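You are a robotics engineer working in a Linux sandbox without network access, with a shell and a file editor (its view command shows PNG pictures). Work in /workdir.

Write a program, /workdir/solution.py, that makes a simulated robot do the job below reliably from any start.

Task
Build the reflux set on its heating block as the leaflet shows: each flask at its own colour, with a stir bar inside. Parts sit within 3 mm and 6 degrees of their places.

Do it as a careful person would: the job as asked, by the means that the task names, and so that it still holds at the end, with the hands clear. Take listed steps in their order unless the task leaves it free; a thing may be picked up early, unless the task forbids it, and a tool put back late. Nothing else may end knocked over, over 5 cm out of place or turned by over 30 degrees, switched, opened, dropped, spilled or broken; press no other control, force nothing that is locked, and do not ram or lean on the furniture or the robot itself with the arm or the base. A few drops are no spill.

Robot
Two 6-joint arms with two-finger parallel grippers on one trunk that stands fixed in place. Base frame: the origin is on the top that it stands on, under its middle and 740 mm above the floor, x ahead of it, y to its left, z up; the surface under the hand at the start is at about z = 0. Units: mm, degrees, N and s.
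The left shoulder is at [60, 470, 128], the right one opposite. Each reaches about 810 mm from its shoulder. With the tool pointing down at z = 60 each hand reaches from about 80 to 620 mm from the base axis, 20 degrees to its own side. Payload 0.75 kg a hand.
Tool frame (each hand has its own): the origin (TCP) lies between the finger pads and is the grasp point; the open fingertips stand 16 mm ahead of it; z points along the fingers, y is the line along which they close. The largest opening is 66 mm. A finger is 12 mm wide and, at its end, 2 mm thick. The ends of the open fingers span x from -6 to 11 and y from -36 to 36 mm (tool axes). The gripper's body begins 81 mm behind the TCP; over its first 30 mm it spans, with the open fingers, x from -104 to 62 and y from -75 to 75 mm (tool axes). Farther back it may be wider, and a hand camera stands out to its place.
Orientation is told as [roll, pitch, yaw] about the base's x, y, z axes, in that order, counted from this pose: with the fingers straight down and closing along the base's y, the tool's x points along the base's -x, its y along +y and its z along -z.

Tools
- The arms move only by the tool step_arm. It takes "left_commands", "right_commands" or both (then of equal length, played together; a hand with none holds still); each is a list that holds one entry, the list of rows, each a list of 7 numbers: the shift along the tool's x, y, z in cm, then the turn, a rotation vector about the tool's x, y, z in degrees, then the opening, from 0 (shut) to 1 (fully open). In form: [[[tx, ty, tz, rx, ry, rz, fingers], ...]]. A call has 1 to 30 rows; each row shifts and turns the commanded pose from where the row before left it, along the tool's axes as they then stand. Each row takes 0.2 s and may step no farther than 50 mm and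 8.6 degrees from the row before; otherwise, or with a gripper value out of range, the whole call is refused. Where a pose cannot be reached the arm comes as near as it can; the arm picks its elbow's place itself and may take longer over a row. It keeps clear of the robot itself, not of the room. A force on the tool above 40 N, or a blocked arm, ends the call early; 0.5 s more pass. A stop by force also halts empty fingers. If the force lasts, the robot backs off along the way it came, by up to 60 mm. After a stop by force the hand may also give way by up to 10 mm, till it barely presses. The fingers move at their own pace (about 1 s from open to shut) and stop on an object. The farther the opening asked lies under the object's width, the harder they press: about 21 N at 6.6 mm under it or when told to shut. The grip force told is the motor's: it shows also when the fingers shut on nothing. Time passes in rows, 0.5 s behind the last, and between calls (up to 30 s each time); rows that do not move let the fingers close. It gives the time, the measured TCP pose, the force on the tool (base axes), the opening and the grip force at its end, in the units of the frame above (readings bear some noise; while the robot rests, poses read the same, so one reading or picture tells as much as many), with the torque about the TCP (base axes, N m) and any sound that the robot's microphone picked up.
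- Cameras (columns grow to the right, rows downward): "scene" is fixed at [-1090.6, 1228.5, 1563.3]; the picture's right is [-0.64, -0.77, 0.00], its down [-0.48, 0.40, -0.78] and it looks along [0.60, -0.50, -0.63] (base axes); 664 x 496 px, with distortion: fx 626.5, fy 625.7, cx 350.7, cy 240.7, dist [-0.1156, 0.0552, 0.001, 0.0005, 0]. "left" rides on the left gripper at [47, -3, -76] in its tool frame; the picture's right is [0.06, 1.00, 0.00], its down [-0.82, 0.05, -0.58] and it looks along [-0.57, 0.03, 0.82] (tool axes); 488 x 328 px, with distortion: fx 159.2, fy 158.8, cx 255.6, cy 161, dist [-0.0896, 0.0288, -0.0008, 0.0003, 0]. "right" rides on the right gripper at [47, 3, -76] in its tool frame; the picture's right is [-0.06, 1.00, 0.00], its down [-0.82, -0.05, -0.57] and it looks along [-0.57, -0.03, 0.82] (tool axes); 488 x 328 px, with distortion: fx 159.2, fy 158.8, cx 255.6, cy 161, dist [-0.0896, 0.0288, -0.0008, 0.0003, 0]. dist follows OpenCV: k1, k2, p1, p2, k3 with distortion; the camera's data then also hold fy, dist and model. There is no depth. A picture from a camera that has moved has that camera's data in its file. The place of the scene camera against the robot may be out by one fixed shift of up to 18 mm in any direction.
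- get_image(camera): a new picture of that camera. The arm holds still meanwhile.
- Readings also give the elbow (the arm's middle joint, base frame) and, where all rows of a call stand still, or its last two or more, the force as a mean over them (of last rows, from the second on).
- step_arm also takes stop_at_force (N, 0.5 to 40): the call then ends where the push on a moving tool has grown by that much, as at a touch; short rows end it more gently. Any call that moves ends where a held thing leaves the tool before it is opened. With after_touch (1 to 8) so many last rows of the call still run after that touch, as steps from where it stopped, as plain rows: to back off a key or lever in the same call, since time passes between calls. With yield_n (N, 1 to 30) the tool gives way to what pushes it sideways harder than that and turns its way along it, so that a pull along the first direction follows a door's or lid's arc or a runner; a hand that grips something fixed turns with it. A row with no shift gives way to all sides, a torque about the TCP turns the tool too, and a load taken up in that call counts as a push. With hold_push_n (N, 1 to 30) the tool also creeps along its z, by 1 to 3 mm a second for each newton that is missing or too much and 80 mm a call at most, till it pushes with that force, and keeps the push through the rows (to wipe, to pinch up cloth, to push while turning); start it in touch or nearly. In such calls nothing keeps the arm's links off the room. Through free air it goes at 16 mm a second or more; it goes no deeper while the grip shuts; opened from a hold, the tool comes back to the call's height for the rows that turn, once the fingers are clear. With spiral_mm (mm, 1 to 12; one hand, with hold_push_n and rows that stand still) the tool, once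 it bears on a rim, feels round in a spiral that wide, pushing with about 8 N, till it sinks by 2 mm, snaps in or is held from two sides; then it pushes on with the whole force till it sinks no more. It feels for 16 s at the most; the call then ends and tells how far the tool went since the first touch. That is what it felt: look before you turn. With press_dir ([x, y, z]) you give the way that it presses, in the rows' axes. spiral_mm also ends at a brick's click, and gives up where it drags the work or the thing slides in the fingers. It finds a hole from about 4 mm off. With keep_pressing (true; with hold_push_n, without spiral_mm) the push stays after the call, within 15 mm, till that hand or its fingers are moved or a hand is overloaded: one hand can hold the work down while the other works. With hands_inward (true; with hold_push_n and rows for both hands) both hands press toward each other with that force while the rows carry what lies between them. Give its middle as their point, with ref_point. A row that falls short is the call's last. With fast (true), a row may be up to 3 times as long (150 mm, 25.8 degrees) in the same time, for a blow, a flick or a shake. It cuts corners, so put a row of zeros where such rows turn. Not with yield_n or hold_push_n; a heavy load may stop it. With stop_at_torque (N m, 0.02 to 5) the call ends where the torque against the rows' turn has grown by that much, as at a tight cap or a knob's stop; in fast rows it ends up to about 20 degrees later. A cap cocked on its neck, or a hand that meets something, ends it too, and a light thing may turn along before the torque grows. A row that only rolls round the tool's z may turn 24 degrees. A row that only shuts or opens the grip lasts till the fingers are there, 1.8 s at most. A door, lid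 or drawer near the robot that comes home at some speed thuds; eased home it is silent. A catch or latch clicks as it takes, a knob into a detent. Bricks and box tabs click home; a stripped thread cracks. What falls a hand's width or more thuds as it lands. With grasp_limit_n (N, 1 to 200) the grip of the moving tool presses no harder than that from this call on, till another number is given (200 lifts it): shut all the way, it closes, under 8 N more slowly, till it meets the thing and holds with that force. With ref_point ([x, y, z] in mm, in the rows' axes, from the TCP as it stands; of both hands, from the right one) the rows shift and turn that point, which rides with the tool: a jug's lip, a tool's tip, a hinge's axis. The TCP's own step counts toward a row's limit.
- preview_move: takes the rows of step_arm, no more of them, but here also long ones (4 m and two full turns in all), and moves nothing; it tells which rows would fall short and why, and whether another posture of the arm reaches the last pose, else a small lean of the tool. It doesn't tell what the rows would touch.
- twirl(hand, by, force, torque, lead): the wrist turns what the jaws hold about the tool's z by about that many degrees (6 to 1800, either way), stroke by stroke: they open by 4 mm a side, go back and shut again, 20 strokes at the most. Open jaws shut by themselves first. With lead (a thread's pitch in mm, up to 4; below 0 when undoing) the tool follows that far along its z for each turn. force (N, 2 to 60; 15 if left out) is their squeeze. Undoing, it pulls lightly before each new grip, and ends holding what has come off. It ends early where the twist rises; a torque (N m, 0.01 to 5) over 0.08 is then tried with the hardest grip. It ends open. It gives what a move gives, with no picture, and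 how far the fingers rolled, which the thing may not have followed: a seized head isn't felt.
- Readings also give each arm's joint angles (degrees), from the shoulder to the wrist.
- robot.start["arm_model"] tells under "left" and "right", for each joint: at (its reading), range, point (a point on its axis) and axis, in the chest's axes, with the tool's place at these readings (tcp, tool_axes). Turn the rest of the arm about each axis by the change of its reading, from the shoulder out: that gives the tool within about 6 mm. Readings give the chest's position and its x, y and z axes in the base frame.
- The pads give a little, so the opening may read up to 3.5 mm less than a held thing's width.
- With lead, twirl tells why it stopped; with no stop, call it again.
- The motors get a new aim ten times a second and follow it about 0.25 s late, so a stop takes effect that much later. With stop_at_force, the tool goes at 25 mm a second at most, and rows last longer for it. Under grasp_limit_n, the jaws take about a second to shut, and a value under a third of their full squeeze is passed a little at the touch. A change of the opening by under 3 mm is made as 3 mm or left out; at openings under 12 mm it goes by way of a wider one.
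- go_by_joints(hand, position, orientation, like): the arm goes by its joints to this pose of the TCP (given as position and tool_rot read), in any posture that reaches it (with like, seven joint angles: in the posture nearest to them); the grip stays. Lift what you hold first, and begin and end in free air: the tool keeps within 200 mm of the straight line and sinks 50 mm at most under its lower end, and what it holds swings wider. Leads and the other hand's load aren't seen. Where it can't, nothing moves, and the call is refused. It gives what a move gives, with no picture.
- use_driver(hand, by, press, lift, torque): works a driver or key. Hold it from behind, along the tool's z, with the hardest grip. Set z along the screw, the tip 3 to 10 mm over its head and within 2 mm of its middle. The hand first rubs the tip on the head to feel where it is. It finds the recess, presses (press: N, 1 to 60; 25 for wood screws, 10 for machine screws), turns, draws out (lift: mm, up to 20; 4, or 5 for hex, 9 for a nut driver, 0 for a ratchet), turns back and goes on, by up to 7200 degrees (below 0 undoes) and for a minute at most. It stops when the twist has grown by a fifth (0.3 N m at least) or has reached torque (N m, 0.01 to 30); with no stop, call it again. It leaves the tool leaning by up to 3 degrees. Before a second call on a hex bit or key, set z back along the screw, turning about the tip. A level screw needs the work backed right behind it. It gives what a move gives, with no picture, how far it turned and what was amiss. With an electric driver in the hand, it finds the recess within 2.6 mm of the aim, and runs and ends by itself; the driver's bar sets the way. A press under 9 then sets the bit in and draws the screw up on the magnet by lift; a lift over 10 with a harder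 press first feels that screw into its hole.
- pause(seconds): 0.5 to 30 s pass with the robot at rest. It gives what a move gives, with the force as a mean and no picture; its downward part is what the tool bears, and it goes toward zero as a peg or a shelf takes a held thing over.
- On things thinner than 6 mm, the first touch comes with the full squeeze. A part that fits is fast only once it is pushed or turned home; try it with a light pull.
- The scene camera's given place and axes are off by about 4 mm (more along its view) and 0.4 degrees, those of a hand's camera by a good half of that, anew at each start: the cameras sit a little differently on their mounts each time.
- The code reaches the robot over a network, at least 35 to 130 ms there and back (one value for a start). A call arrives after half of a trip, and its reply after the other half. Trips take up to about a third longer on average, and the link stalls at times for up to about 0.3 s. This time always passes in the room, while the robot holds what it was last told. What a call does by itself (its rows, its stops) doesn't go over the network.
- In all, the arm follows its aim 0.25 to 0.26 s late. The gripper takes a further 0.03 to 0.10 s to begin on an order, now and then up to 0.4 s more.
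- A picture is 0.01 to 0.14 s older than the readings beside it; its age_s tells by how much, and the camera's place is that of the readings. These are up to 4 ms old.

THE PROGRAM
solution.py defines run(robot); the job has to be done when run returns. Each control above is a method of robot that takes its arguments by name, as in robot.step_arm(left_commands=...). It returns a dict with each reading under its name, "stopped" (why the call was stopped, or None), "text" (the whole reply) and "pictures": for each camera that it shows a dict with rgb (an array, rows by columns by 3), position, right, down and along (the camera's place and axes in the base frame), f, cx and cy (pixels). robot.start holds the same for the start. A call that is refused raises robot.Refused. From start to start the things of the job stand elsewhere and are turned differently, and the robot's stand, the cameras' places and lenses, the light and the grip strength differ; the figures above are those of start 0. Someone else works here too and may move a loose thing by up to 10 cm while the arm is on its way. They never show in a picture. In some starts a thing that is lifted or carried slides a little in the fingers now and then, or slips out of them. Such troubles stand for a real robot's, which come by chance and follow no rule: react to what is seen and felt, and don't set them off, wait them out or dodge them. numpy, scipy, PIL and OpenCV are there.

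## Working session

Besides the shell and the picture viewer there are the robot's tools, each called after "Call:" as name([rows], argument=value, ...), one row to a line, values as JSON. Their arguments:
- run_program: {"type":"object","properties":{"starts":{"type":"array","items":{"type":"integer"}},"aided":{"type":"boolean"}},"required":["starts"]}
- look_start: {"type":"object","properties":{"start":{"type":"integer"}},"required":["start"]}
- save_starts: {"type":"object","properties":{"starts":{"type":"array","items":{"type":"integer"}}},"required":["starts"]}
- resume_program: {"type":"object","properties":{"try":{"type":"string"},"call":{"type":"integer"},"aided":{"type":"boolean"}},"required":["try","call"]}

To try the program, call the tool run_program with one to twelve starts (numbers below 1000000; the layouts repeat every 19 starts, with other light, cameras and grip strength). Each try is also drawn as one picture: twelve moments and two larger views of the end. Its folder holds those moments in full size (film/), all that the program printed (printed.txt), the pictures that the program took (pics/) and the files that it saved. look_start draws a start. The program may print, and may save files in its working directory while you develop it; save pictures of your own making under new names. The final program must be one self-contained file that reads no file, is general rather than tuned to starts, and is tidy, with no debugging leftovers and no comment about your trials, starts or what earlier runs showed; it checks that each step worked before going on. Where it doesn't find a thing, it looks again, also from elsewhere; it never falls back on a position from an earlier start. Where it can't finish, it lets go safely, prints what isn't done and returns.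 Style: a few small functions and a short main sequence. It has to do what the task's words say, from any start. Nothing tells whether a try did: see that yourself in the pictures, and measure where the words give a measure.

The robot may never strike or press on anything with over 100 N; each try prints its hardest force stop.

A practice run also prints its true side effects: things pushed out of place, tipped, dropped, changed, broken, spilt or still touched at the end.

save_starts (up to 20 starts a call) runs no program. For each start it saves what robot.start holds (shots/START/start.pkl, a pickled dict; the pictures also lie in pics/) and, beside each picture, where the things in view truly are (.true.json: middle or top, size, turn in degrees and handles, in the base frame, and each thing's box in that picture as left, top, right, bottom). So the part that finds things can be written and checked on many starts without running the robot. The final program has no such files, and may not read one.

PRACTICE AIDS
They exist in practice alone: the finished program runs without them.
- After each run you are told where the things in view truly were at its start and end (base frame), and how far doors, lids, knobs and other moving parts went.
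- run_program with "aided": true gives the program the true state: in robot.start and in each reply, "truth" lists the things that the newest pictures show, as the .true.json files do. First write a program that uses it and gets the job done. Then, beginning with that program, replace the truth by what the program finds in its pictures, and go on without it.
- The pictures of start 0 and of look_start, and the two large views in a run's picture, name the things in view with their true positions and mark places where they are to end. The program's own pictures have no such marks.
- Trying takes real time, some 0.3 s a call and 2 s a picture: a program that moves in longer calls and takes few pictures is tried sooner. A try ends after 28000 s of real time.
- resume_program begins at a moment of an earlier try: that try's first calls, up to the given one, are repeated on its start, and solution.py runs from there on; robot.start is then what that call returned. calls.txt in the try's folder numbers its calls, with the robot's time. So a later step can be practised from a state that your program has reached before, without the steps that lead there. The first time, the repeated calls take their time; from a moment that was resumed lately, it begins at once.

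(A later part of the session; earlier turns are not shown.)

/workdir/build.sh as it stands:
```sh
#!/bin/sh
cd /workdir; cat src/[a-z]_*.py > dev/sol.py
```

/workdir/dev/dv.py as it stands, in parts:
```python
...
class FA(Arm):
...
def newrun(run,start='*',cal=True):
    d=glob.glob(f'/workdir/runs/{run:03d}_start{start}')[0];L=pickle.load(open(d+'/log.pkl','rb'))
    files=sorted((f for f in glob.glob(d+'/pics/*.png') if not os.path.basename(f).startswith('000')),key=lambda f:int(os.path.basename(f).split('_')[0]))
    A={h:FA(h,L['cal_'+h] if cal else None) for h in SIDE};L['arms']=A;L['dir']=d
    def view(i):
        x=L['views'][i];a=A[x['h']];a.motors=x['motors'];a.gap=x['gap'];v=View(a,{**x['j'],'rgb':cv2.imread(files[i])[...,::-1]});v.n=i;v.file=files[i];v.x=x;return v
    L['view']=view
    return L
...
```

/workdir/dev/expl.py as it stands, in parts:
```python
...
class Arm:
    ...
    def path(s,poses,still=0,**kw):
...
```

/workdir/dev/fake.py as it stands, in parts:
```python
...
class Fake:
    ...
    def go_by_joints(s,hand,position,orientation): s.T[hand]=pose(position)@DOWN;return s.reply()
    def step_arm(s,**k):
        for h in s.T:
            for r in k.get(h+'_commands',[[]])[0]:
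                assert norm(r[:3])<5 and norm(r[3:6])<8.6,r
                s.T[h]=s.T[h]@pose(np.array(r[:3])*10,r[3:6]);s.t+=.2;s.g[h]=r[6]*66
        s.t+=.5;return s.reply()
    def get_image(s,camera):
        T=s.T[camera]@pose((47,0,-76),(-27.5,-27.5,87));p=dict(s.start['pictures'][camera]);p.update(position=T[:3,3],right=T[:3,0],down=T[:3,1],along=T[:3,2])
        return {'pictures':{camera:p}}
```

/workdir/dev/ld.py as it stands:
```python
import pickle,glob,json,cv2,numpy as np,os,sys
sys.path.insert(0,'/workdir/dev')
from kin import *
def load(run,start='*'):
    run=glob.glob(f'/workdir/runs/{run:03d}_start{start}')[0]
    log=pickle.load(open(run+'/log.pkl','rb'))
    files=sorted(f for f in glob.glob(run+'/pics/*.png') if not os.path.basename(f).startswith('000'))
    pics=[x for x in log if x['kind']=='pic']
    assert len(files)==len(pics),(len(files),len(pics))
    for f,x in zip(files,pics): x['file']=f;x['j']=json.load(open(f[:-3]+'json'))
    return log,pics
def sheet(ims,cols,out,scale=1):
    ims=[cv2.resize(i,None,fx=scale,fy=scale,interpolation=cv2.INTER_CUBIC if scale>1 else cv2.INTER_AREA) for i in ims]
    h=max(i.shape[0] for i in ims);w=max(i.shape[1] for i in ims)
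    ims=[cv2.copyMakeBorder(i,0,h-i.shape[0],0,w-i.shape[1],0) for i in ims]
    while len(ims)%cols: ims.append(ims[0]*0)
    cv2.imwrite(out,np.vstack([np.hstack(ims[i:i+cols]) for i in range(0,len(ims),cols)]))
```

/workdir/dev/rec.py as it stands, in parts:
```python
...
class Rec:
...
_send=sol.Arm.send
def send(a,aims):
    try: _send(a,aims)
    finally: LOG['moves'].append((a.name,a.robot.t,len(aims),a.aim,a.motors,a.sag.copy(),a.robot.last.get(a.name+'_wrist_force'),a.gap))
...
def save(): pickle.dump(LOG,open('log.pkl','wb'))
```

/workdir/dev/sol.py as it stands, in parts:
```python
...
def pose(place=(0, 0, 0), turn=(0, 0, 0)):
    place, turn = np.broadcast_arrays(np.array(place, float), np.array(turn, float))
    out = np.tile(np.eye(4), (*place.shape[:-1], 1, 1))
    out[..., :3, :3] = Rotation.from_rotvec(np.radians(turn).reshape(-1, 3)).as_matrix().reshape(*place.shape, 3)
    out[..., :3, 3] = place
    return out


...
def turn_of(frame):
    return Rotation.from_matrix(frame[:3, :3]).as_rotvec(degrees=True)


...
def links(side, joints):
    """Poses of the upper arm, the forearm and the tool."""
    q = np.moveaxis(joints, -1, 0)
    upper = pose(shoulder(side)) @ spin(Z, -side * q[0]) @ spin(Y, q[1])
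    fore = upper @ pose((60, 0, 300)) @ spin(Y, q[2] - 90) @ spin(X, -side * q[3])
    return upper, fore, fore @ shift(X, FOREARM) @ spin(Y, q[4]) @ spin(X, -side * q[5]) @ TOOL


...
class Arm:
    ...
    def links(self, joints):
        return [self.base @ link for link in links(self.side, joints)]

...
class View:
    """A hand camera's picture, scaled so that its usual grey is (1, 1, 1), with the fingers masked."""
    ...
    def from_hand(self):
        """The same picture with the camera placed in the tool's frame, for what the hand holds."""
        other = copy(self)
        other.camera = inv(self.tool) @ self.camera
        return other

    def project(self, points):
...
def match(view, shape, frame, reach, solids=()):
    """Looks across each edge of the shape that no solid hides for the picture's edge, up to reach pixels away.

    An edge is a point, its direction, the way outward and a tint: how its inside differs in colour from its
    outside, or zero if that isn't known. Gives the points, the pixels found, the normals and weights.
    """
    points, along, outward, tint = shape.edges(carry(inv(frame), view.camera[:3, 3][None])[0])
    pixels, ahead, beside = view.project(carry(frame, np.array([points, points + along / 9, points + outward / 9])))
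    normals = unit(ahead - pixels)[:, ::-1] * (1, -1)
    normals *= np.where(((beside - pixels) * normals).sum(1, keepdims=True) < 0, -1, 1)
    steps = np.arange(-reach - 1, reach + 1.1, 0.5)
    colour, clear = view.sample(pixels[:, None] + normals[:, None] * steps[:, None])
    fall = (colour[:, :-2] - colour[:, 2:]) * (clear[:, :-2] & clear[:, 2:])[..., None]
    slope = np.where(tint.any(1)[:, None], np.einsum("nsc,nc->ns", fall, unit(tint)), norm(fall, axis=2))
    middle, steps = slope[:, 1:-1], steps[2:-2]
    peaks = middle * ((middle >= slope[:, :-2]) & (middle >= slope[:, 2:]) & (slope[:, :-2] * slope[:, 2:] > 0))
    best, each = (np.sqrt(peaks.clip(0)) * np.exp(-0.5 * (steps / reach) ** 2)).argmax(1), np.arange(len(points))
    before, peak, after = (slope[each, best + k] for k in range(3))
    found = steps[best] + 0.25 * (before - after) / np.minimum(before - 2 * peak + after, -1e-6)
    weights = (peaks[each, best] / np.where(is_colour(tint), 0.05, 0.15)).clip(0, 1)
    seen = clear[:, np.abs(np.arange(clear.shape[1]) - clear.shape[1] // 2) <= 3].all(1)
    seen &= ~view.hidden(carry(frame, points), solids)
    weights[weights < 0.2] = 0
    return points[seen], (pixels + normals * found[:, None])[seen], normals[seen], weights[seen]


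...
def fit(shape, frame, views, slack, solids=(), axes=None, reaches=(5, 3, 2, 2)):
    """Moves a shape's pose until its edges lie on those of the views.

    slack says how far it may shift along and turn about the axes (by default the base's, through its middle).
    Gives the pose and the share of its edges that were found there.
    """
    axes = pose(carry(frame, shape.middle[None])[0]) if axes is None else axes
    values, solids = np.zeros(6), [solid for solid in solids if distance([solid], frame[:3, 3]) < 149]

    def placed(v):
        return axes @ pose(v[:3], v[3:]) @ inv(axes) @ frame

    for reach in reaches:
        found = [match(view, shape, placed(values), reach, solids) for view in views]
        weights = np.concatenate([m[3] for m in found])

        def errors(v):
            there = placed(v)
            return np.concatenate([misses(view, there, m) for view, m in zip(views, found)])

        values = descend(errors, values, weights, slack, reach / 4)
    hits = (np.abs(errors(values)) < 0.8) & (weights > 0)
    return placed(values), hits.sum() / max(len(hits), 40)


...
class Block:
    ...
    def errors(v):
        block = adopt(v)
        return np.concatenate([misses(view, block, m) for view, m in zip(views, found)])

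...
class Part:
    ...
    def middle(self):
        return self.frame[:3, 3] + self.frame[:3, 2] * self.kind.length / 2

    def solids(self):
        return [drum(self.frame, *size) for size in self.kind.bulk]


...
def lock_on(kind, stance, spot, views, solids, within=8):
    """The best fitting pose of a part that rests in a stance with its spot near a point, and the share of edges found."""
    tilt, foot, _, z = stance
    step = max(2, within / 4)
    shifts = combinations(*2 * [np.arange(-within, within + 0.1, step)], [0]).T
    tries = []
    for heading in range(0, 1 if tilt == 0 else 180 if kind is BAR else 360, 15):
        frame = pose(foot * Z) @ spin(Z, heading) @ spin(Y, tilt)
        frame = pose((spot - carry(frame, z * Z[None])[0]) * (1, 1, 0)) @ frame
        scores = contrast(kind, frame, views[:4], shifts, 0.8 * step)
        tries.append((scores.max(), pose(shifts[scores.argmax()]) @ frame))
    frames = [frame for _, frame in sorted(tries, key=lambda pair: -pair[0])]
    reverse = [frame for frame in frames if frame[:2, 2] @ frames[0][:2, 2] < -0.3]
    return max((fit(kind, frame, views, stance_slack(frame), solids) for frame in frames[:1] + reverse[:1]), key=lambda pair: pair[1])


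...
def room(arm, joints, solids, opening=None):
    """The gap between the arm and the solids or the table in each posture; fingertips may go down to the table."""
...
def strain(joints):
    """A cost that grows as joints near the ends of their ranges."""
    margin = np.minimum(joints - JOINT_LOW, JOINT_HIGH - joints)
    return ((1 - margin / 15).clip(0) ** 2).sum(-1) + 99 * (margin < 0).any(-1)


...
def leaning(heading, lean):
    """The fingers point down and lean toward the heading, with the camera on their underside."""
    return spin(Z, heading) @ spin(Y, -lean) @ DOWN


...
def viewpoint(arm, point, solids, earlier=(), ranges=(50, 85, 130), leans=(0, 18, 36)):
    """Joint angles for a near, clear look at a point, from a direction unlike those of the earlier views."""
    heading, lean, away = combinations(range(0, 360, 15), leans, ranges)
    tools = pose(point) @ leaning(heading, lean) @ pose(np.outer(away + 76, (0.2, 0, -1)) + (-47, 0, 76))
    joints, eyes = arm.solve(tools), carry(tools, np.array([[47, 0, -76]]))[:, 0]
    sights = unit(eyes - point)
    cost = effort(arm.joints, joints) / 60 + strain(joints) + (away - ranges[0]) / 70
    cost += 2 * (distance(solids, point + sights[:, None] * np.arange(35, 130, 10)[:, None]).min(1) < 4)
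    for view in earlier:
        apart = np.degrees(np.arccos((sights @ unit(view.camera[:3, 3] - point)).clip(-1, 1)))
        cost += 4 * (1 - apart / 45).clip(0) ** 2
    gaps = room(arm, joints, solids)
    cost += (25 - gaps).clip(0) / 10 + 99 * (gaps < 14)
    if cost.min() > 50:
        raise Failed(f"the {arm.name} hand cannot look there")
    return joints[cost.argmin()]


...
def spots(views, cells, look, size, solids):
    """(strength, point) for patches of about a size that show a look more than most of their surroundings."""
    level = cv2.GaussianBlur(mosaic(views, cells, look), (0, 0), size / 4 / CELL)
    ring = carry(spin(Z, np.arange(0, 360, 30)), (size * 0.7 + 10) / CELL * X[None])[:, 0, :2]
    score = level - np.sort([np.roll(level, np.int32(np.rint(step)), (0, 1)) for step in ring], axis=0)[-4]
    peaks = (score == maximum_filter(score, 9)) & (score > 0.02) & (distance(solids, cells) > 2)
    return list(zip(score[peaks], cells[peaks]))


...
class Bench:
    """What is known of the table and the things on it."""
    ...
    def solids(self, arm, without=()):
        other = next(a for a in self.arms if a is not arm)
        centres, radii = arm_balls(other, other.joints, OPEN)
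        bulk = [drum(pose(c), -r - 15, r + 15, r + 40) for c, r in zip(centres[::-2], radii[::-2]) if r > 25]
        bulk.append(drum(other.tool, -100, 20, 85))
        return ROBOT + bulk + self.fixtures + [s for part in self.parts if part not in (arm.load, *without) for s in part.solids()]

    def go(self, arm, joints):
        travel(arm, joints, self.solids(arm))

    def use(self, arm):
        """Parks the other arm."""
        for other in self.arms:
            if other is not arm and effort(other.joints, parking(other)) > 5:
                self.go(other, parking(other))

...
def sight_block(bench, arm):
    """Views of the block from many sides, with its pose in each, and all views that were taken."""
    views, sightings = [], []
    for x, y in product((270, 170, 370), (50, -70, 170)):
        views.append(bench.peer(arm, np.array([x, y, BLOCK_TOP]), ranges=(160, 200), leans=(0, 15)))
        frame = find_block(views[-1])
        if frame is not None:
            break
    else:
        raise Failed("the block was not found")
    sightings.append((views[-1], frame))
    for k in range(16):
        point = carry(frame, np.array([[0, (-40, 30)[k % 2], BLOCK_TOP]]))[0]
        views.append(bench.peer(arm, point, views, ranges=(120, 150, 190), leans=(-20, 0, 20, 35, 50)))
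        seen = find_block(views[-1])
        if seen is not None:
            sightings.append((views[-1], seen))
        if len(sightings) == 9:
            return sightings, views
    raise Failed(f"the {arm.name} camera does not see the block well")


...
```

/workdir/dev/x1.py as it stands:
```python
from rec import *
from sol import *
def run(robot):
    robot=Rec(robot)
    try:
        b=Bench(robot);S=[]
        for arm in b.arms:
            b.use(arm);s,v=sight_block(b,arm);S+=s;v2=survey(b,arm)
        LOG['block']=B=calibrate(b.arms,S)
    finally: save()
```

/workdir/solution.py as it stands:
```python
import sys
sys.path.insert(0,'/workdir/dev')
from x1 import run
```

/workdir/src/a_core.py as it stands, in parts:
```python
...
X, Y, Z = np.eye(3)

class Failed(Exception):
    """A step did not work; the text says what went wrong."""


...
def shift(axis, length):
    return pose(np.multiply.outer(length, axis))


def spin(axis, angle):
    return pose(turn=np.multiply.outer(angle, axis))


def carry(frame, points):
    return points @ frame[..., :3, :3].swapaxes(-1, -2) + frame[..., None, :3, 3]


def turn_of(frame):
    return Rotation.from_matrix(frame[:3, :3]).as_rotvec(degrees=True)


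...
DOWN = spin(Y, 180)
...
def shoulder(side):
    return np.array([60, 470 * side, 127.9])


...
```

View /workdir/v/a.png

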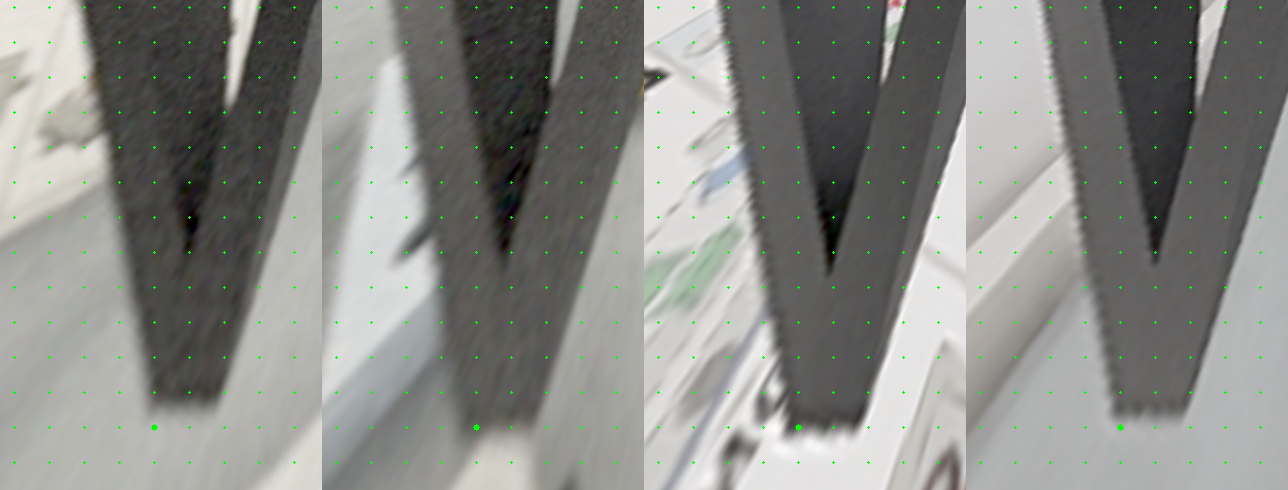

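```bash
cd /workdir; rm -f v/*.png; cat > dev/t2.py <<'E'
from dv import *
I=[];L=newrun(9)
G={}
for i,x in enumerate(L['views']):
    if x['h']=='left' and not x['load']: G.setdefault(round(x['gap']),[]).append(i)
print({g:len(v) for g,v in G.items()})
for g in sorted(G):
  if g<15: continue
  v=L['view'](G[g][-1]).from_hand();im=cv2.imread(v.file);im=np.uint8(255*(im/255.)**.5);R=[]
  for side in(1,-1):
    sc=6;x,z=np.meshgrid(np.arange(-17,19,1/sc),np.arange(-10,35,1/sc));P=np.stack([x,0*x+side*v.x['gap']/2,z],-1)
    o=cv2.remap(im,np.float32(v.project(P)),None,cv2.INTER_CUBIC)
    for a in range(-15,19,5):
        for b in range(-9,35,5): cv2.circle(o,((a+17)*sc,(b+10)*sc),1+2*(a==0 and b==16),(0,255,0),-1)
    cv2.putText(o,str(g),(4,16),0,.6,(0,255,255),1);R.append(o)
  I.append(np.vstack(R))
sheet(I,6,'/workdir/v/a.png')
E
cd dev; python3 t2.py | tail -3 | cut -c1-600
```

```text
{66: 31, 45: 6, 33: 3, 34: 6, 22: 3}
```

View /workdir/v/a.png

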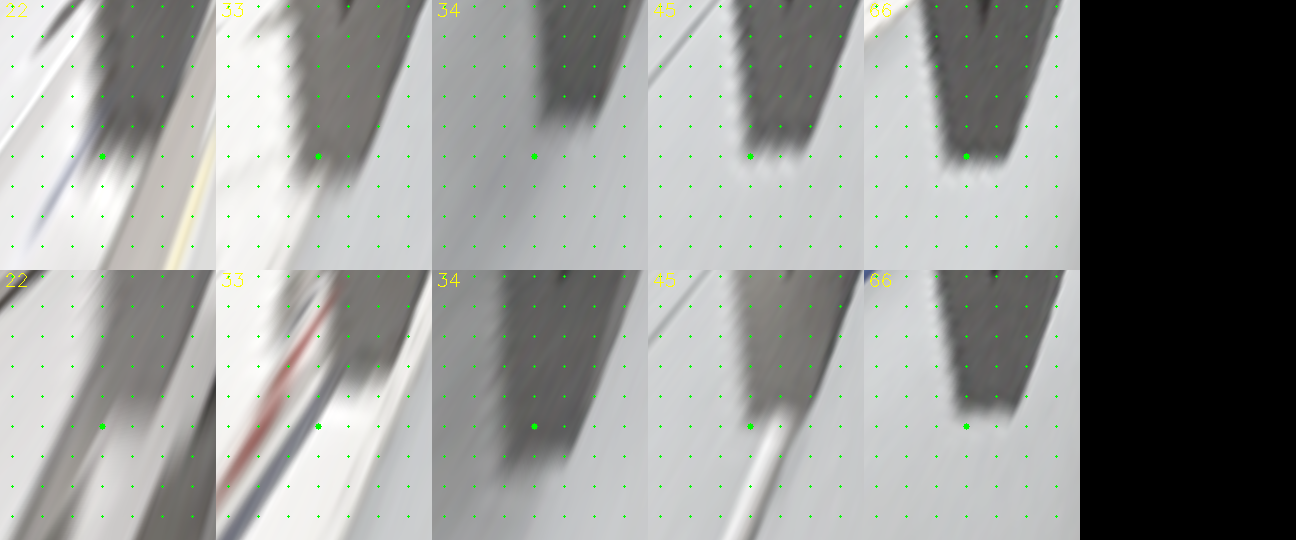

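```bash
cd /workdir; cat > dev/t2.py <<'E'
from dv import *
L=newrun(9);O=[]
for i,x in enumerate(L['views']):
    if x['h']=='left':
        v=L['view'](i);O.append(np.r_[v.on_tool[:3,3],turn_of(v.on_tool),x['gap'],i])
O=np.array(O);m=np.median(O,0);print(m);print(O.std(0));print((O-m*[1,1,1,1,1,1,0,0])[20:50])
E
cd dev; python3 t2.py; grep -n get_image -A1 ../runs/009*/calls.txt | sed -n 1,4p | cut -c1-300
```

```text
[ 46.67  -2.97 -76.09 -28.07 -26.51  83.67  33.5   51.  ]
[ 0.57  0.7   0.52  0.08  0.07  0.08 24.3  26.26]
[[-0.43  0.65  0.65 -0.07 -0.01  0.05 33.1  29.  ]
 [-0.91  0.48  0.61 -0.05  0.04  0.1  65.9  30.  ]
 [-0.3   0.96  0.12 -0.02  0.14  0.08 65.9  31.  ]
 [-0.63 -0.37  0.13 -0.08 -0.01  0.06 65.9  32.  ]
 [ 1.01  0.51 -0.47  0.04  0.13 -0.04 65.9  33.  ]
 [ 0.57  0.96 -0.1   0.07  0.13  0.06 65.9  34.  ]
 [ 0.61  0.8  -0.2   0.08  0.14  0.03 45.   35.  ]
 [ 0.38  0.89 -0.48  0.18  0.15  0.05 45.   36.  ]
 [ 0.42  1.   -0.2   0.09  0.11  0.07 18.4  37.  ]
 [ 0.26 -0.57 -0.02  0.    0.   -0.12 18.4  38.  ]
 [ 0.38 -0.94 -0.19  0.05  0.   -0.06 18.4  39.  ]
 [ 0.45 -0.04  0.06  0.06  0.02 -0.13 18.4  40.  ]
 [ 0.3  -0.68 -0.08  0.06 -0.06 -0.03 18.4  41.  ]
 [ 0.38 -0.78 -0.34  0.03 -0.07 -0.08 18.4  42.  ]
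 [ 0.19 -0.54 -0.46  0.06 -0.02 -0.08 33.1  43.  ]
 [ 0.36 -0.84 -0.03  0.07 -0.11 -0.11 65.9  44.  ]
 [ 1.09 -0.3  -0.26  0.1   0.06 -0.05 65.9  45.  ]
 [-0.16 -0.8  -0.03 -0.   -0.08 -0.   65.9  46.  ]
 [ 0.89 -0.07 -0.73  0.12  0.08 -0.04 65.9  47.  ]
 [ 0.94  0.73 -0.22  0.07  0.08  0.   65.9  48.  ]
 [ 1.21  0.3  -0.49  0.15  0.04 -0.06 45.   49.  ]
 [ 0.83  0.35 -0.74  0.16  0.02 -0.04 45.   50.  ]
 [ 0.79  0.31 -0.9   0.13  0.01 -0.05 18.   51.  ]
 [ 0.51 -0.43 -0.25  0.08 -0.01 -0.07 18.   52.  ]
 [ 0.3  -0.76 -0.07 -0.04 -0.03 -0.1  18.   53.  ]
 [ 0.66 -0.52 -0.04  0.08 -0.13 -0.08 18.   54.  ]
 [ 0.5  -0.94 -0.18  0.06 -0.01 -0.09 18.   55.  ]
 [ 0.39 -0.59 -0.26  0.07 -0.03 -0.09 18.   56.  ]
 [ 0.24 -0.77 -0.47  0.05  0.04 -0.1  33.1  57.  ]
 [ 0.09 -1.09 -0.31  0.01  0.01 -0.09 65.9  58.  ]]
6:6 6.7 s get_image
7-7 10.0 s step_arm
--
9:9 10.8 s get_image
```

```bash
cd /workdir; cat > dev/t2.py <<'E'
from dv import *
for run,s in((9,12),(10,190),(10,193),(10,197),(11,203)):
  L=newrun(run,s)
  for h in SIDE:
    X_=[x for x in L['views'] if x['h']==h]
    T=np.array([links(SIDE[h],x['motors'])[2] for x in X_])
    C=np.array([pose(x['j']['position'],Rotation.from_matrix(np.transpose([x['j'][n] for n in ("right","down","along")])).as_rotvec(degrees=True)) for x in X_])
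    def res(v):
        TT=pose(turn=v[3:6])@T;TT[:,:3,3]=T[:,:3,3]+v[:3]
        D=inv(TT@pose(v[6:9],v[9:]))@C
        return np.c_[D[:,:3,3],5*np.array([turn_of(d) for d in D])].ravel()
    o=inv(T[0])@C[0];r=least_squares(res,np.r_[np.zeros(6),o[:3,3],turn_of(o)])
    print(s,h,r.x,'rms',r.fun.reshape(-1,6).std(0)/[1,1,1,5,5,5])
E
cd dev; python3 t2.py
```

```text
12 left [ -0.12  -1.04   0.41  -0.08  -0.06  -0.06  46.98  -2.87 -75.72 -28.09 -26.44  83.63] rms [0.2  0.21 0.14 0.03 0.04 0.03]
12 right [ -0.43  -0.29  -0.41  -0.08  -0.06  -0.08  47.     2.74 -75.64 -26.87 -28.52  90.19] rms [0.16 0.21 0.15 0.03 0.04 0.02]
190 left [ -0.53   0.85   0.26   0.01  -0.02   0.02  46.95  -2.82 -75.87 -28.08 -26.46  83.65] rms [0.14 0.18 0.17 0.02 0.03 0.03]
190 right [  0.21   0.58  -0.5    0.02  -0.03  -0.    46.96   2.85 -75.82 -26.86 -28.53  90.21] rms [0.13 0.13 0.18 0.03 0.03 0.03]
193 left [  0.75   0.34   0.27  -0.     0.03   0.05  47.    -2.73 -75.77 -28.06 -26.48  83.67] rms [0.14 0.19 0.13 0.04 0.03 0.03]
193 right [  0.37  -0.24  -0.21  -0.01   0.03   0.01  47.01   2.78 -75.51 -26.86 -28.54  90.23] rms [0.15 0.16 0.14 0.03 0.03 0.03]
197 left [  0.37   0.79   0.35   0.01  -0.01   0.02  47.03  -2.82 -75.7  -28.09 -26.45  83.64] rms [0.13 0.13 0.14 0.03 0.03 0.03]
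197 right [  0.41   0.12  -0.2   -0.    -0.01   0.03  46.99   2.76 -75.6  -26.86 -28.54  90.22] rms [0.14 0.16 0.17 0.03 0.03 0.02]
203 left [  0.9   -0.46   0.52   0.02  -0.08  -0.04  47.02  -2.89 -75.6  -28.08 -26.45  83.62] rms [0.13 0.17 0.13 0.03 0.04 0.03]
203 right [  0.06  -0.53  -0.34   0.03  -0.06  -0.09  47.     2.65 -75.65 -26.88 -28.5   90.17] rms [0.14 0.13 0.1  0.03 0.03 0.03]
```

```bash
cd /workdir
cat > src/b_arm.py <<'E'


# ---------------------------------------------------------------- moving an arm

OPEN = 66
FRICTION = np.array([0.25, 0.58, 0.45, 0.14, 0.12, 0.28])  # how far each joint trails its aim while it turns
ARM_ERRORS = [0.5, 0.5, 0.5, 3, 2, 3] + [3, 3, 3, 0.15, 0.15, 0.15] + [5, 5, 1.5, 0.3, 0.3]  # usual sizes, see Arm.adopt


class Arm:
    """Keeps track of one arm's commanded and true joints and steers it through its friction."""

    def __init__(self, robot, name, side):
        self.robot, self.name, self.side = robot, name, side
        self.adopt(np.zeros(len(ARM_ERRORS)))
        self.sag, self.sense, self.bias = np.array([0, 1.0, 0.6, 0, 0, 0]), np.zeros(6), np.zeros(3)
        self.opening, self.load, self.grip = OPEN, None, None  # grip: the load's pose in the tool frame
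        self.read(robot.start)
        self.bias = robot.start["pictures"][name]["position"] - at(self.tool, (47, -2.8 * side, -75.7))
        place = np.add(robot.start[name + "_position"], 15 * Z)
        self.aim = solve(side, pose(place) @ DOWN)
        self.read(robot.go_by_joints(hand=name, position=place.tolist(), orientation=[0, 0, 0]))

    def adopt(self, errors):
        """Takes on the errors of the joint readings, of the camera's place and of the arm's own place."""
        self.offset, self.mount = errors[:6], pose(errors[6:9], errors[9:12])
        self.base = pose(shoulder(self.side) + errors[12:15], (*errors[15:], 0)) @ pose(-shoulder(self.side))

    def links(self, joints):
        return [self.base @ link for link in links(self.side, joints)]

    def solve(self, tool):
        return solve(self.side, inv(self.base) @ tool)

    def read(self, reply):
        turn = Rotation.from_euler("xyz", reply[self.name + "_tool_rot"], degrees=True).as_rotvec(degrees=True)
        self.motors = solve(self.side, pose(reply[self.name + "_position"] + self.bias, turn) @ DOWN)
        self.gap = reply[self.name + "_finger_gap"]

    @property
    def joints(self):
        return self.motors + self.offset

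    @property
    def tool(self):
        return self.links(self.joints)[2]

    def send(self, aims, rest=2):
        """Runs through commanded joint angles, one a row, and rests for some rows."""
        aims = [*aims, *rest * aims[-1:]]
        for first in range(0, len(aims), 30):
            tools = links(self.side, np.array([self.aim, *aims[first:first + 30]]))[2]
            rows = [[*(step[:3, 3] / 10).round(6).tolist(), *turn_of(step).round(6).tolist(), float(self.opening / OPEN)]
                    for step in inv(tools[:-1]) @ tools[1:]]
            reply = self.robot.step_arm(**{self.name + "_commands": [rows]})
            self.read(reply)
            self.aim = aims[first + len(rows) - 1]
            if "measured one" in reply["text"] or np.abs(self.aim - self.motors)[:3].max() > 5:
                self.aim, self.sense = self.motors, np.zeros(6)
            if reply["stopped"]:
                raise Failed(f"the {self.name} arm was stopped: {reply['stopped']}")

    def lead(self, change):
        """How far the aim has to be ahead of each joint for a change of their angles."""
        self.sense = np.where(np.abs(change) > 0.04, np.sign(change), self.sense)
        return self.sense * FRICTION

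    def follow(self, path, pace=40):
        """Moves through true joint angles, at most pace mm a row, and learns how far the joints sag."""
        aims, before = [self.aim], self.joints
        for start, goal in zip([before, *path], path):
            aim = goal - self.offset + self.lead(goal - start) - self.sag
            tools = links(self.side, np.linspace(aims[-1], aim, 13))[2]
            rows = 12 * max(max(norm(step[:3, 3]), 5.5 * norm(turn_of(step))) for step in inv(tools[:-1]) @ tools[1:]) / pace
            aims += list(np.linspace(aims[-1], aim, int(rows) + 2)[1:])
        self.send(aims[1:])
        turned = (self.joints - before) * self.sense > 0.3
        self.sag += turned * np.repeat((0.7, 0.25), 3) * (self.joints - path[-1]).clip(-0.6, 0.6)

    def slide(self, tool, pace=15):
        """Moves the tool along a straight line."""
        way = inv(self.tool) @ tool
        shares = np.linspace(0, 1, int(norm(way[:3, 3]) / pace) + 2)[1:, None]
        self.follow(self.solve(self.tool @ pose(shares * way[:3, 3], shares * turn_of(way))), pace)

    def nudge(self, change):
        """Turns the joints a little farther than they are aimed."""
        aim = self.aim - self.sense * FRICTION + change
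        self.send(list(np.linspace(self.aim, aim + self.lead(change), 3)[1:]))

    def close_in(self, tool, point, way, halts):
        """Brings a point of the hand along a way toward its place in a tool pose, halting so many mm short of it.

        The wrist, which has the least friction, takes up the errors across the way.
        """
        for halt in halts:
            error = at(tool, point) - at(self.tool, point)
            wanted = 0.7 * error + (0.3 * error @ way - halt) * way
            moves = np.array([10 * (self.solve(shift(way, 1) @ self.tool) - self.joints),
                              (0, 0, 0, 1, 0, -np.cos(np.radians(self.joints[4]))), (0, 0, 0, 0, 1, 0)])
            slopes = 100 * (at(self.links(self.joints + moves / 100)[2], point) - at(self.tool, point))
            self.nudge(np.linalg.solve(slopes @ slopes.T + 0.2 * np.eye(3), slopes @ wanted) @ moves)
            trace("close", halt, at(self.tool, point) - at(tool, point) + halt * way)  #D

    def lower(self, depth, push):
        """Goes straight down by depth, or until what it touches holds it back by push mm, and stops pressing."""
        top, sent, lag = self.tool[2, 3], 0, 0
        while lag < push and sent < depth:
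            step = min(push + 1.5 - lag, depth - sent, 8)
            self.nudge(self.solve(shift(Z, -step) @ self.tool) - self.joints)
            sent += step
            lag = sent - (top - self.tool[2, 3])
            trace("lower", sent, at(self.tool, self.grip[:3, 3]))  #D
        self.sense = np.zeros(6)
        self.send([self.motors - self.sag], 1)

    def fingers(self, opening):
        self.opening = min(opening, OPEN)
        self.send([self.aim])

    def look(self):
        reply = self.robot.get_image(camera=self.name)
        self.read(reply)
        return View(self, reply["pictures"][self.name])
E
python3 - <<'E'
p='/workdir/src/a_core.py';s=open(p).read()
s=s.replace('''def turn_of(frame):''','''def at(frame, point):
    return frame[..., :3, :3] @ point + frame[..., :3, 3]


def turn_of(frame):''')
s=s.replace('''class Failed(Exception):''','''def trace(*a): pass  #D
class Failed(Exception):''')
open(p,'w').write(s)
import re
for f in ('c_view','d_parts','e_plan','f_find','g_job'):
    p=f'/workdir/src/{f}.py';s=open(p).read()
    s=s.replace("carry(inv(frame), view.camera[:3, 3][None])[0]","at(inv(frame), view.camera[:3, 3])")
    s=s.replace("carry(frame, shape.middle[None])[0]","at(frame, shape.middle)").replace("carry(frame, z * Z[None])[0]","at(frame, z * Z)")
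    s=s.replace("carry(tools, np.array([[47, 0, -76]]))[:, 0]","at(tools, (47, 0, -76))")
    s=s.replace("carry(spin(Z, np.arange(0, 360, 30)), (size * 0.7 + 10) / CELL * X[None])[:, 0, :2]","at(spin(Z, np.arange(0, 360, 30)), (size * 0.7 + 10) / CELL * X)[:, :2]")
    s=s.replace("carry(frame, np.array([[0, (-40, 30)[k % 2], BLOCK_TOP]]))[0]","at(frame, (0, (-40, 30)[k % 2], BLOCK_TOP))")
    open(p,'w').write(s)
E
grep -n "t: \|get_image" runs/009*/calls.txt | head -3; cat > /tmp/k.py <<'E'
import pickle
s=pickle.load(open('/workdir/shots/3/start.pkl','rb'));print(s.keys());print({k:(type(v).__name__) for k,v in s['pictures']['left'].items()}, type(s['left_position']))
E
python3 /tmp/k.py
```

```text
6:6 6.7 s get_image
9:9 10.8 s get_image
13:13 14.1 s get_image
dict_keys(['stopped', 'text', 't', 'left_position', 'left_tool_rot', 'left_wrist_force', 'left_wrist_torque', 'left_finger_gap', 'left_finger_force', 'left_joint angles', 'left_elbow', 'right_position', 'right_tool_rot', 'right_wrist_force', 'right_wrist_torque', 'right_finger_gap', 'right_finger_force', 'right_joint angles', 'right_elbow', 'chest position', 'chest axes', 'pictures', 'arm_model'])
{'position': 'ndarray', 'right': 'ndarray', 'down': 'ndarray', 'along': 'ndarray', 'f': 'float', 'cx': 'float', 'cy': 'float', 'fy': 'float', 'dist': 'ndarray', 'model': 'str', 'age_s': 'float', 'rgb': 'ndarray'} <class 'list'>
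```

```bash
cd /workdir; cat > dev/x3.py <<'E'
from rec import *
from sol import *
TR=[]
sol.trace=lambda *a: TR.append(a)
def run(robot):
    robot=Rec(robot);b=Bench(robot);rng=np.random.default_rng(1);out=[]
    try:
      for arm in b.arms:
        b.use(arm);n=0
        while n<14:
            lean=rng.choice([40,45,55,75]);h=rng.uniform(0,360);foot=np.array([rng.uniform(200,320),rng.uniform(-60,160),rng.uniform(185,215)])
            L=60 if lean<70 else 17
            tool=pose(foot+L*Z)@leaning(h,lean);J=arm.solve(np.array([shift(Z,z)@tool for z in(30,0,-25)]))
            if strain(J).max()>1 or room(arm,J,b.solids(arm)).min()<12: continue
            n+=1;arm.grip=inv(tool)@pose(foot);p=arm.grip[:3,3]
            b.go(arm,J[0]);arm.slide(shift(Z,13)@tool);e0=at(arm.tool,p)-foot-13*Z;TR.clear()
            arm.close_in(tool,p,-Z,(9,5.5,2.5));arm.lower(24,6);e9=at(arm.tool,p)-foot+21.5*Z
            E=np.array([e0]+[t[2] if t[0]=='close' else t[2]-foot+(t[1]-2.5)*Z for t in TR]+[e9]);out.append(E[[0,1,2,3,4,5,-2,-1]])
            print(arm.name[0],lean,J[1].round(),' '.join('%.1f/%.1f'%(norm(e[:2]),e[2]) for e in E))
    finally:
        save();E=np.array(out);print('rms lat',np.sqrt((E[...,:2]**2).sum(2).mean(0)),'z',E[...,2].mean(0),E[...,2].std(0))
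E
./build.sh; sed -i 's/from x[0-9] import/from x3 import/' solution.py; cat solution.py
```

```text
import sys
sys.path.insert(0,'/workdir/dev')
from x3 import run
```

Call:
run_program(starts=[3], aided=true)

```text
start 3: the program crashed; ended at 19 s after 12 calls; force stops 0; side effects: none; picture: runs/012_start3/film.png
truly, at the start (base frame, mm): red-banded flask middle [451.0, 269.0, 34.0], turned -56.0 degrees; short stir bar middle [137.0, 324.0, 4.0], turned -168.0 degrees; air condenser middle [419.0, -150.0, 70.0], turned -121.0 degrees; guard tube middle [352.0, -327.0, 34.0], turned -28.0 degrees; blue-banded flask middle [375.0, 370.0, 34.0], turned -124.0 degrees; short stir bar middle [388.0, 234.0, 4.0], turned -89.0 degrees; air condenser middle [390.0, -197.0, 70.0], turned -121.0 degrees; guard tube middle [240.0, -306.0, 34.0], turned 110.0 degrees; green-banded flask middle [372.0, 300.0, 34.0], turned -74.0 degrees; short stir bar middle [202.0, 231.0, 4.0], turned 25.0 degrees; air condenser middle [362.0, -244.0, 70.0], turned -121.0 degrees; guard tube middle [439.0, -36.0, 34.0], turned 134.0 degrees; dial thermometer middle [198.0, -103.0, 9.0], turned -85.0 degrees; guard tube stand middle [268.0, -190.0, 17.0], turned -90.0 degrees; condenser stand middle [390.0, -197.0, 15.0], turned -121.0 degrees; stir bar stand middle [258.0, 350.0, 7.0], turned -90.0 degrees
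truly, at the end (base frame, mm): red-banded flask middle [451.0, 269.0, 34.0], turned -56.0 degrees; short stir bar middle [137.0, 324.0, 4.0], turned -168.0 degrees; air condenser middle [419.0, -150.0, 70.0], turned -121.0 degrees; guard tube middle [352.0, -327.0, 34.0], turned -28.0 degrees; blue-banded flask middle [375.0, 370.0, 34.0], turned -124.0 degrees; short stir bar middle [388.0, 234.0, 4.0], turned -89.0 degrees; air condenser middle [390.0, -197.0, 70.0], turned -121.0 degrees; guard tube middle [240.0, -306.0, 34.0], turned 110.0 degrees; green-banded flask middle [372.0, 300.0, 34.0], turned -74.0 degrees; short stir bar middle [202.0, 231.0, 4.0], turned 25.0 degrees; air condenser middle [362.0, -244.0, 70.0], turned -121.0 degrees; guard tube middle [439.0, -36.0, 34.0], turned 134.0 degrees; dial thermometer middle [198.0, -103.0, 9.0], turned -85.0 degrees; stir bar stand middle [258.0, 350.0, 7.0], turned -90.0 degrees; guard tube stand middle [268.0, -190.0, 17.0], turned -90.0 degrees; condenser stand middle [390.0, -197.0, 15.0], turned -121.0 degrees
Traceback (most recent call last):
  File "/workdir/dev/x3.py", line 17, in run
    arm.close_in(tool,p,-Z,(9,5.5,2.5));arm.lower(24,6);e9=at(arm.tool,p)-foot+21.5*Z
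                                        ~~~~~~~~~^^^^^^
  File "/workdir/dev/sol.py", line 208, in lower
    self.send([self.motors - self.sag], 1)
    ~~~~~~~~~^^^^^^^^^^^^^^^^^^^^^^^^^^^^^
TypeError: send() takes 2 positional arguments but 3 were given

During handling of the above exception, another exception occurred:

Traceback (most recent call last):
  File "/workdir/dev/x3.py", line 21, in run
    save();E=np.array(out);print('rms lat',np.sqrt((E[...,:2]**2).sum(2).mean(0)),'z',E[...,2].mean(0),E[...,2].std(0))
                                                   ~~~~~~~~~~~~~~~~~~^^^
numpy.exceptions.AxisError: axis 2 is out of bounds for array of dimension 1
```

```bash
cd /workdir; sed -i 's/^def send(a,aims):/def send(a,aims,*k):/; s/try: _send(a,aims)/try: _send(a,aims,*k)/' dev/rec.py
```

```text
(no output)
```

Call:
run_program(starts=[3], aided=true)

```text
start 3: the program ran to its end; ended at 438 s after 287 calls; force stops 0; side effects: none; picture: runs/013_start3/film.png
truly, at the start (base frame, mm): red-banded flask middle [451.0, 269.0, 34.0], turned -56.0 degrees; short stir bar middle [137.0, 324.0, 4.0], turned -168.0 degrees; air condenser middle [419.0, -150.0, 70.0], turned -121.0 degrees; guard tube middle [352.0, -327.0, 34.0], turned -28.0 degrees; blue-banded flask middle [375.0, 370.0, 34.0], turned -124.0 degrees; short stir bar middle [388.0, 234.0, 4.0], turned -89.0 degrees; air condenser middle [390.0, -197.0, 70.0], turned -121.0 degrees; guard tube middle [240.0, -306.0, 34.0], turned 110.0 degrees; green-banded flask middle [372.0, 300.0, 34.0], turned -74.0 degrees; short stir bar middle [202.0, 231.0, 4.0], turned 25.0 degrees; air condenser middle [362.0, -244.0, 70.0], turned -121.0 degrees; guard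 tube middle [439.0, -36.0, 34.0], turned 134.0 degrees; dial thermometer middle [198.0, -103.0, 9.0], turned -85.0 degrees; guard tube stand middle [268.0, -190.0, 17.0], turned -90.0 degrees; condenser stand middle [390.0, -197.0, 15.0], turned -121.0 degrees; stir bar stand middle [258.0, 350.0, 7.0], turned -90.0 degrees
truly, at the end (base frame, mm): red-banded flask middle [451.0, 269.0, 34.0], turned -56.0 degrees; air condenser middle [419.0, -150.0, 70.0], turned -121.0 degrees; guard tube middle [352.0, -327.0, 34.0], turned -28.0 degrees; blue-banded flask middle [375.0, 370.0, 34.0], turned -124.0 degrees; short stir bar middle [388.0, 234.0, 4.0], turned -89.0 degrees; air condenser middle [390.0, -197.0, 70.0], turned -121.0 degrees; guard tube middle [240.0, -306.0, 34.0], turned 110.0 degrees; green-banded flask middle [372.0, 300.0, 34.0], turned -74.0 degrees; short stir bar middle [202.0, 231.0, 4.0], turned 25.0 degrees; air condenser middle [362.0, -244.0, 70.0], turned -121.0 degrees; guard tube middle [439.0, -36.0, 34.0], turned 134.0 degrees; dial thermometer middle [198.0, -103.0, 9.0], turned -85.0 degrees; guard tube stand middle [268.0, -190.0, 17.0], turned -90.0 degrees; condenser stand middle [390.0, -197.0, 15.0], turned -121.0 degrees; stir bar stand middle [258.0, 350.0, 7.0], turned -90.0 degrees; reflux leaflet middle [609.0, 42.0, 133.0], turned -87.0 degrees
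. -16.  43.  22.] 1.3/-1.2 1.3/0.9 1.1/-0.5 1.0/-0.4 0.6/1.0 0.7/0.9 0.3/0.3 0.6/0.4 0.5/0.3
l 55 [ 60.   8.  90.  18.  28. -22.] 0.1/0.1 0.4/-0.7 0.4/0.5 0.1/-0.2 0.4/1.0 0.3/0.6 0.8/0.7 0.5/0.2 1.0/-0.9
l 75 [  74.  -12.  134. -102.   44.  121.] 2.3/-2.9 0.4/-0.2 0.8/0.5 0.9/0.5 0.8/0.8 0.5/0.3 0.6/0.1 0.7/0.3 0.9/-0.1
l 45 [ 54. -19. 117.  29.  45. -43.] 1.5/-1.6 0.1/-1.3 0.6/0.9 0.2/-0.3 0.2/0.0 0.3/0.4 0.1/-0.3 0.7/-0.6 1.2/-0.7
l 40 [73. -2. 96. -9. 47. 14.] 0.6/0.7 0.3/0.9 1.0/0.3 1.3/1.8 0.2/-2.2 0.6/-2.2 1.1/-1.2 0.5/-1.7 0.8/-1.9
l 40 [ 41.  -1.  94.  40.  84. -86.] 1.2/3.2 0.3/1.0 2.2/-0.3 1.1/0.6 1.1/-1.3 0.8/-1.6 0.9/-1.7 1.3/-2.2 1.3/-2.2
l 55 [ 65. -13. 116.   7.  22.  -9.] 0.7/-0.9 0.8/-0.8 1.3/0.3 1.0/-1.2 0.9/-0.1 0.8/-0.2 0.7/0.1 0.3/-0.3 0.4/-0.2
r 40 [69.  4. 89.  4. 47. -6.] 1.5/-2.8 0.5/-0.7 0.8/0.8 0.9/1.7 0.8/-0.1 0.9/-0.4 1.3/-0.4 1.2/-0.4 1.9/-0.7
r 55 [ 67.   8.  91. -23.  28.  28.] 0.9/-2.4 0.9/1.4 0.6/-0.2 0.8/-0.1 0.8/0.1 0.9/0.5 0.9/0.4 1.3/-0.9 1.0/-0.4
r 55 [ 72.  -0. 101. -41.  34.  52.] 1.5/1.1 1.9/-0.5 0.8/-1.1 0.6/0.5 0.4/1.9 0.5/2.1 0.3/1.4 0.7/1.1 0.6/0.9
r 75 [  54.    9.  107.  106.   29. -117.] 1.9/0.3 1.3/0.8 0.3/-1.6 0.6/-1.6 0.5/0.8 0.4/-0.1 0.8/0.2 0.8/1.0 0.3/0.5
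r 55 [ 45.  17.  76.  53.  68. -77.] 0.6/-2.7 0.7/0.9 0.7/-0.1 0.4/1.8 0.3/1.7 0.2/1.7 0.1/1.2 0.3/1.7 0.8/0.9
r 55 [ 86.  22.  71. -55.  78.  84.] 2.2/-1.0 0.7/0.4 0.5/-2.2 0.5/0.5 0.1/0.6 0.9/0.5 0.8/0.6 0.4/1.2 0.2/0.9
r 75 [  60.    5.  113.  122.   23. -130.] 1.1/0.5 0.3/0.0 0.6/0.1 0.4/0.2 0.1/0.0 0.7/0.0 1.3/-0.4 1.3/-0.5 1.3/-0.6
r 55 [68. 12. 87. -1. 26.  1.] 0.3/-0.1 0.1/-0.1 1.5/-1.2 0.3/0.6 0.7/1.0 0.5/1.8 0.6/1.4 0.7/1.4 0.8/0.0
r 55 [ 55.  -7. 110.  54.  46. -73.] 0.5/-0.5 1.0/-0.6 1.4/-0.2 1.2/0.1 0.3/-0.1 0.3/0.7 0.2/0.3 0.2/0.8 0.7/0.1
r 55 [68.  5. 91.  2. 29. -3.] 0.4/-1.3 0.4/0.9 0.8/1.1 1.6/-0.6 0.4/-1.2 0.4/-1.2 0.2/-1.8 0.8/-3.2 0.7/-2.9
r 45 [ 84.  15.  76. -39.  66.  64.] 2.1/-0.3 2.4/-0.2 0.8/0.7 0.2/0.6 0.4/2.4 0.4/2.7 0.5/-0.2 0.8/-0.0 0.6/-0.1
r 40 [ 74.  31.  49. -28.  71.  47.] 1.9/-4.6 0.5/1.2 0.4/-1.2 0.5/1.2 0.4/0.9 0.8/0.5 0.8/-0.1 1.0/0.8 1.0/1.3
r 75 [ 92.  13. 104. -85.  65. 113.] 1.4/1.0 0.6/-0.1 0.2/0.4 0.8/-1.4 1.0/-0.6 0.9/-0.7 0.9/-0.9 1.1/-0.4 1.1/-0.5
r 45 [ 77.   4.  93. -42.  62.  69.] 0.3/-0.1 0.6/-0.5 0.6/0.1 0.9/-0.1 0.7/0.1 0.4/-0.4 1.1/0.0 1.1/-0.5 0.9/-0.4
rms lat [1.34 1.01 0.96 0.85 0.74 0.77 0.92 1.08] z [-0.71  0.13 -0.01  0.2   0.18  0.23 -0.13 -0.41] [1.5  0.72 0.83 1.02 1.16 1.16 1.11 0.99]
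```

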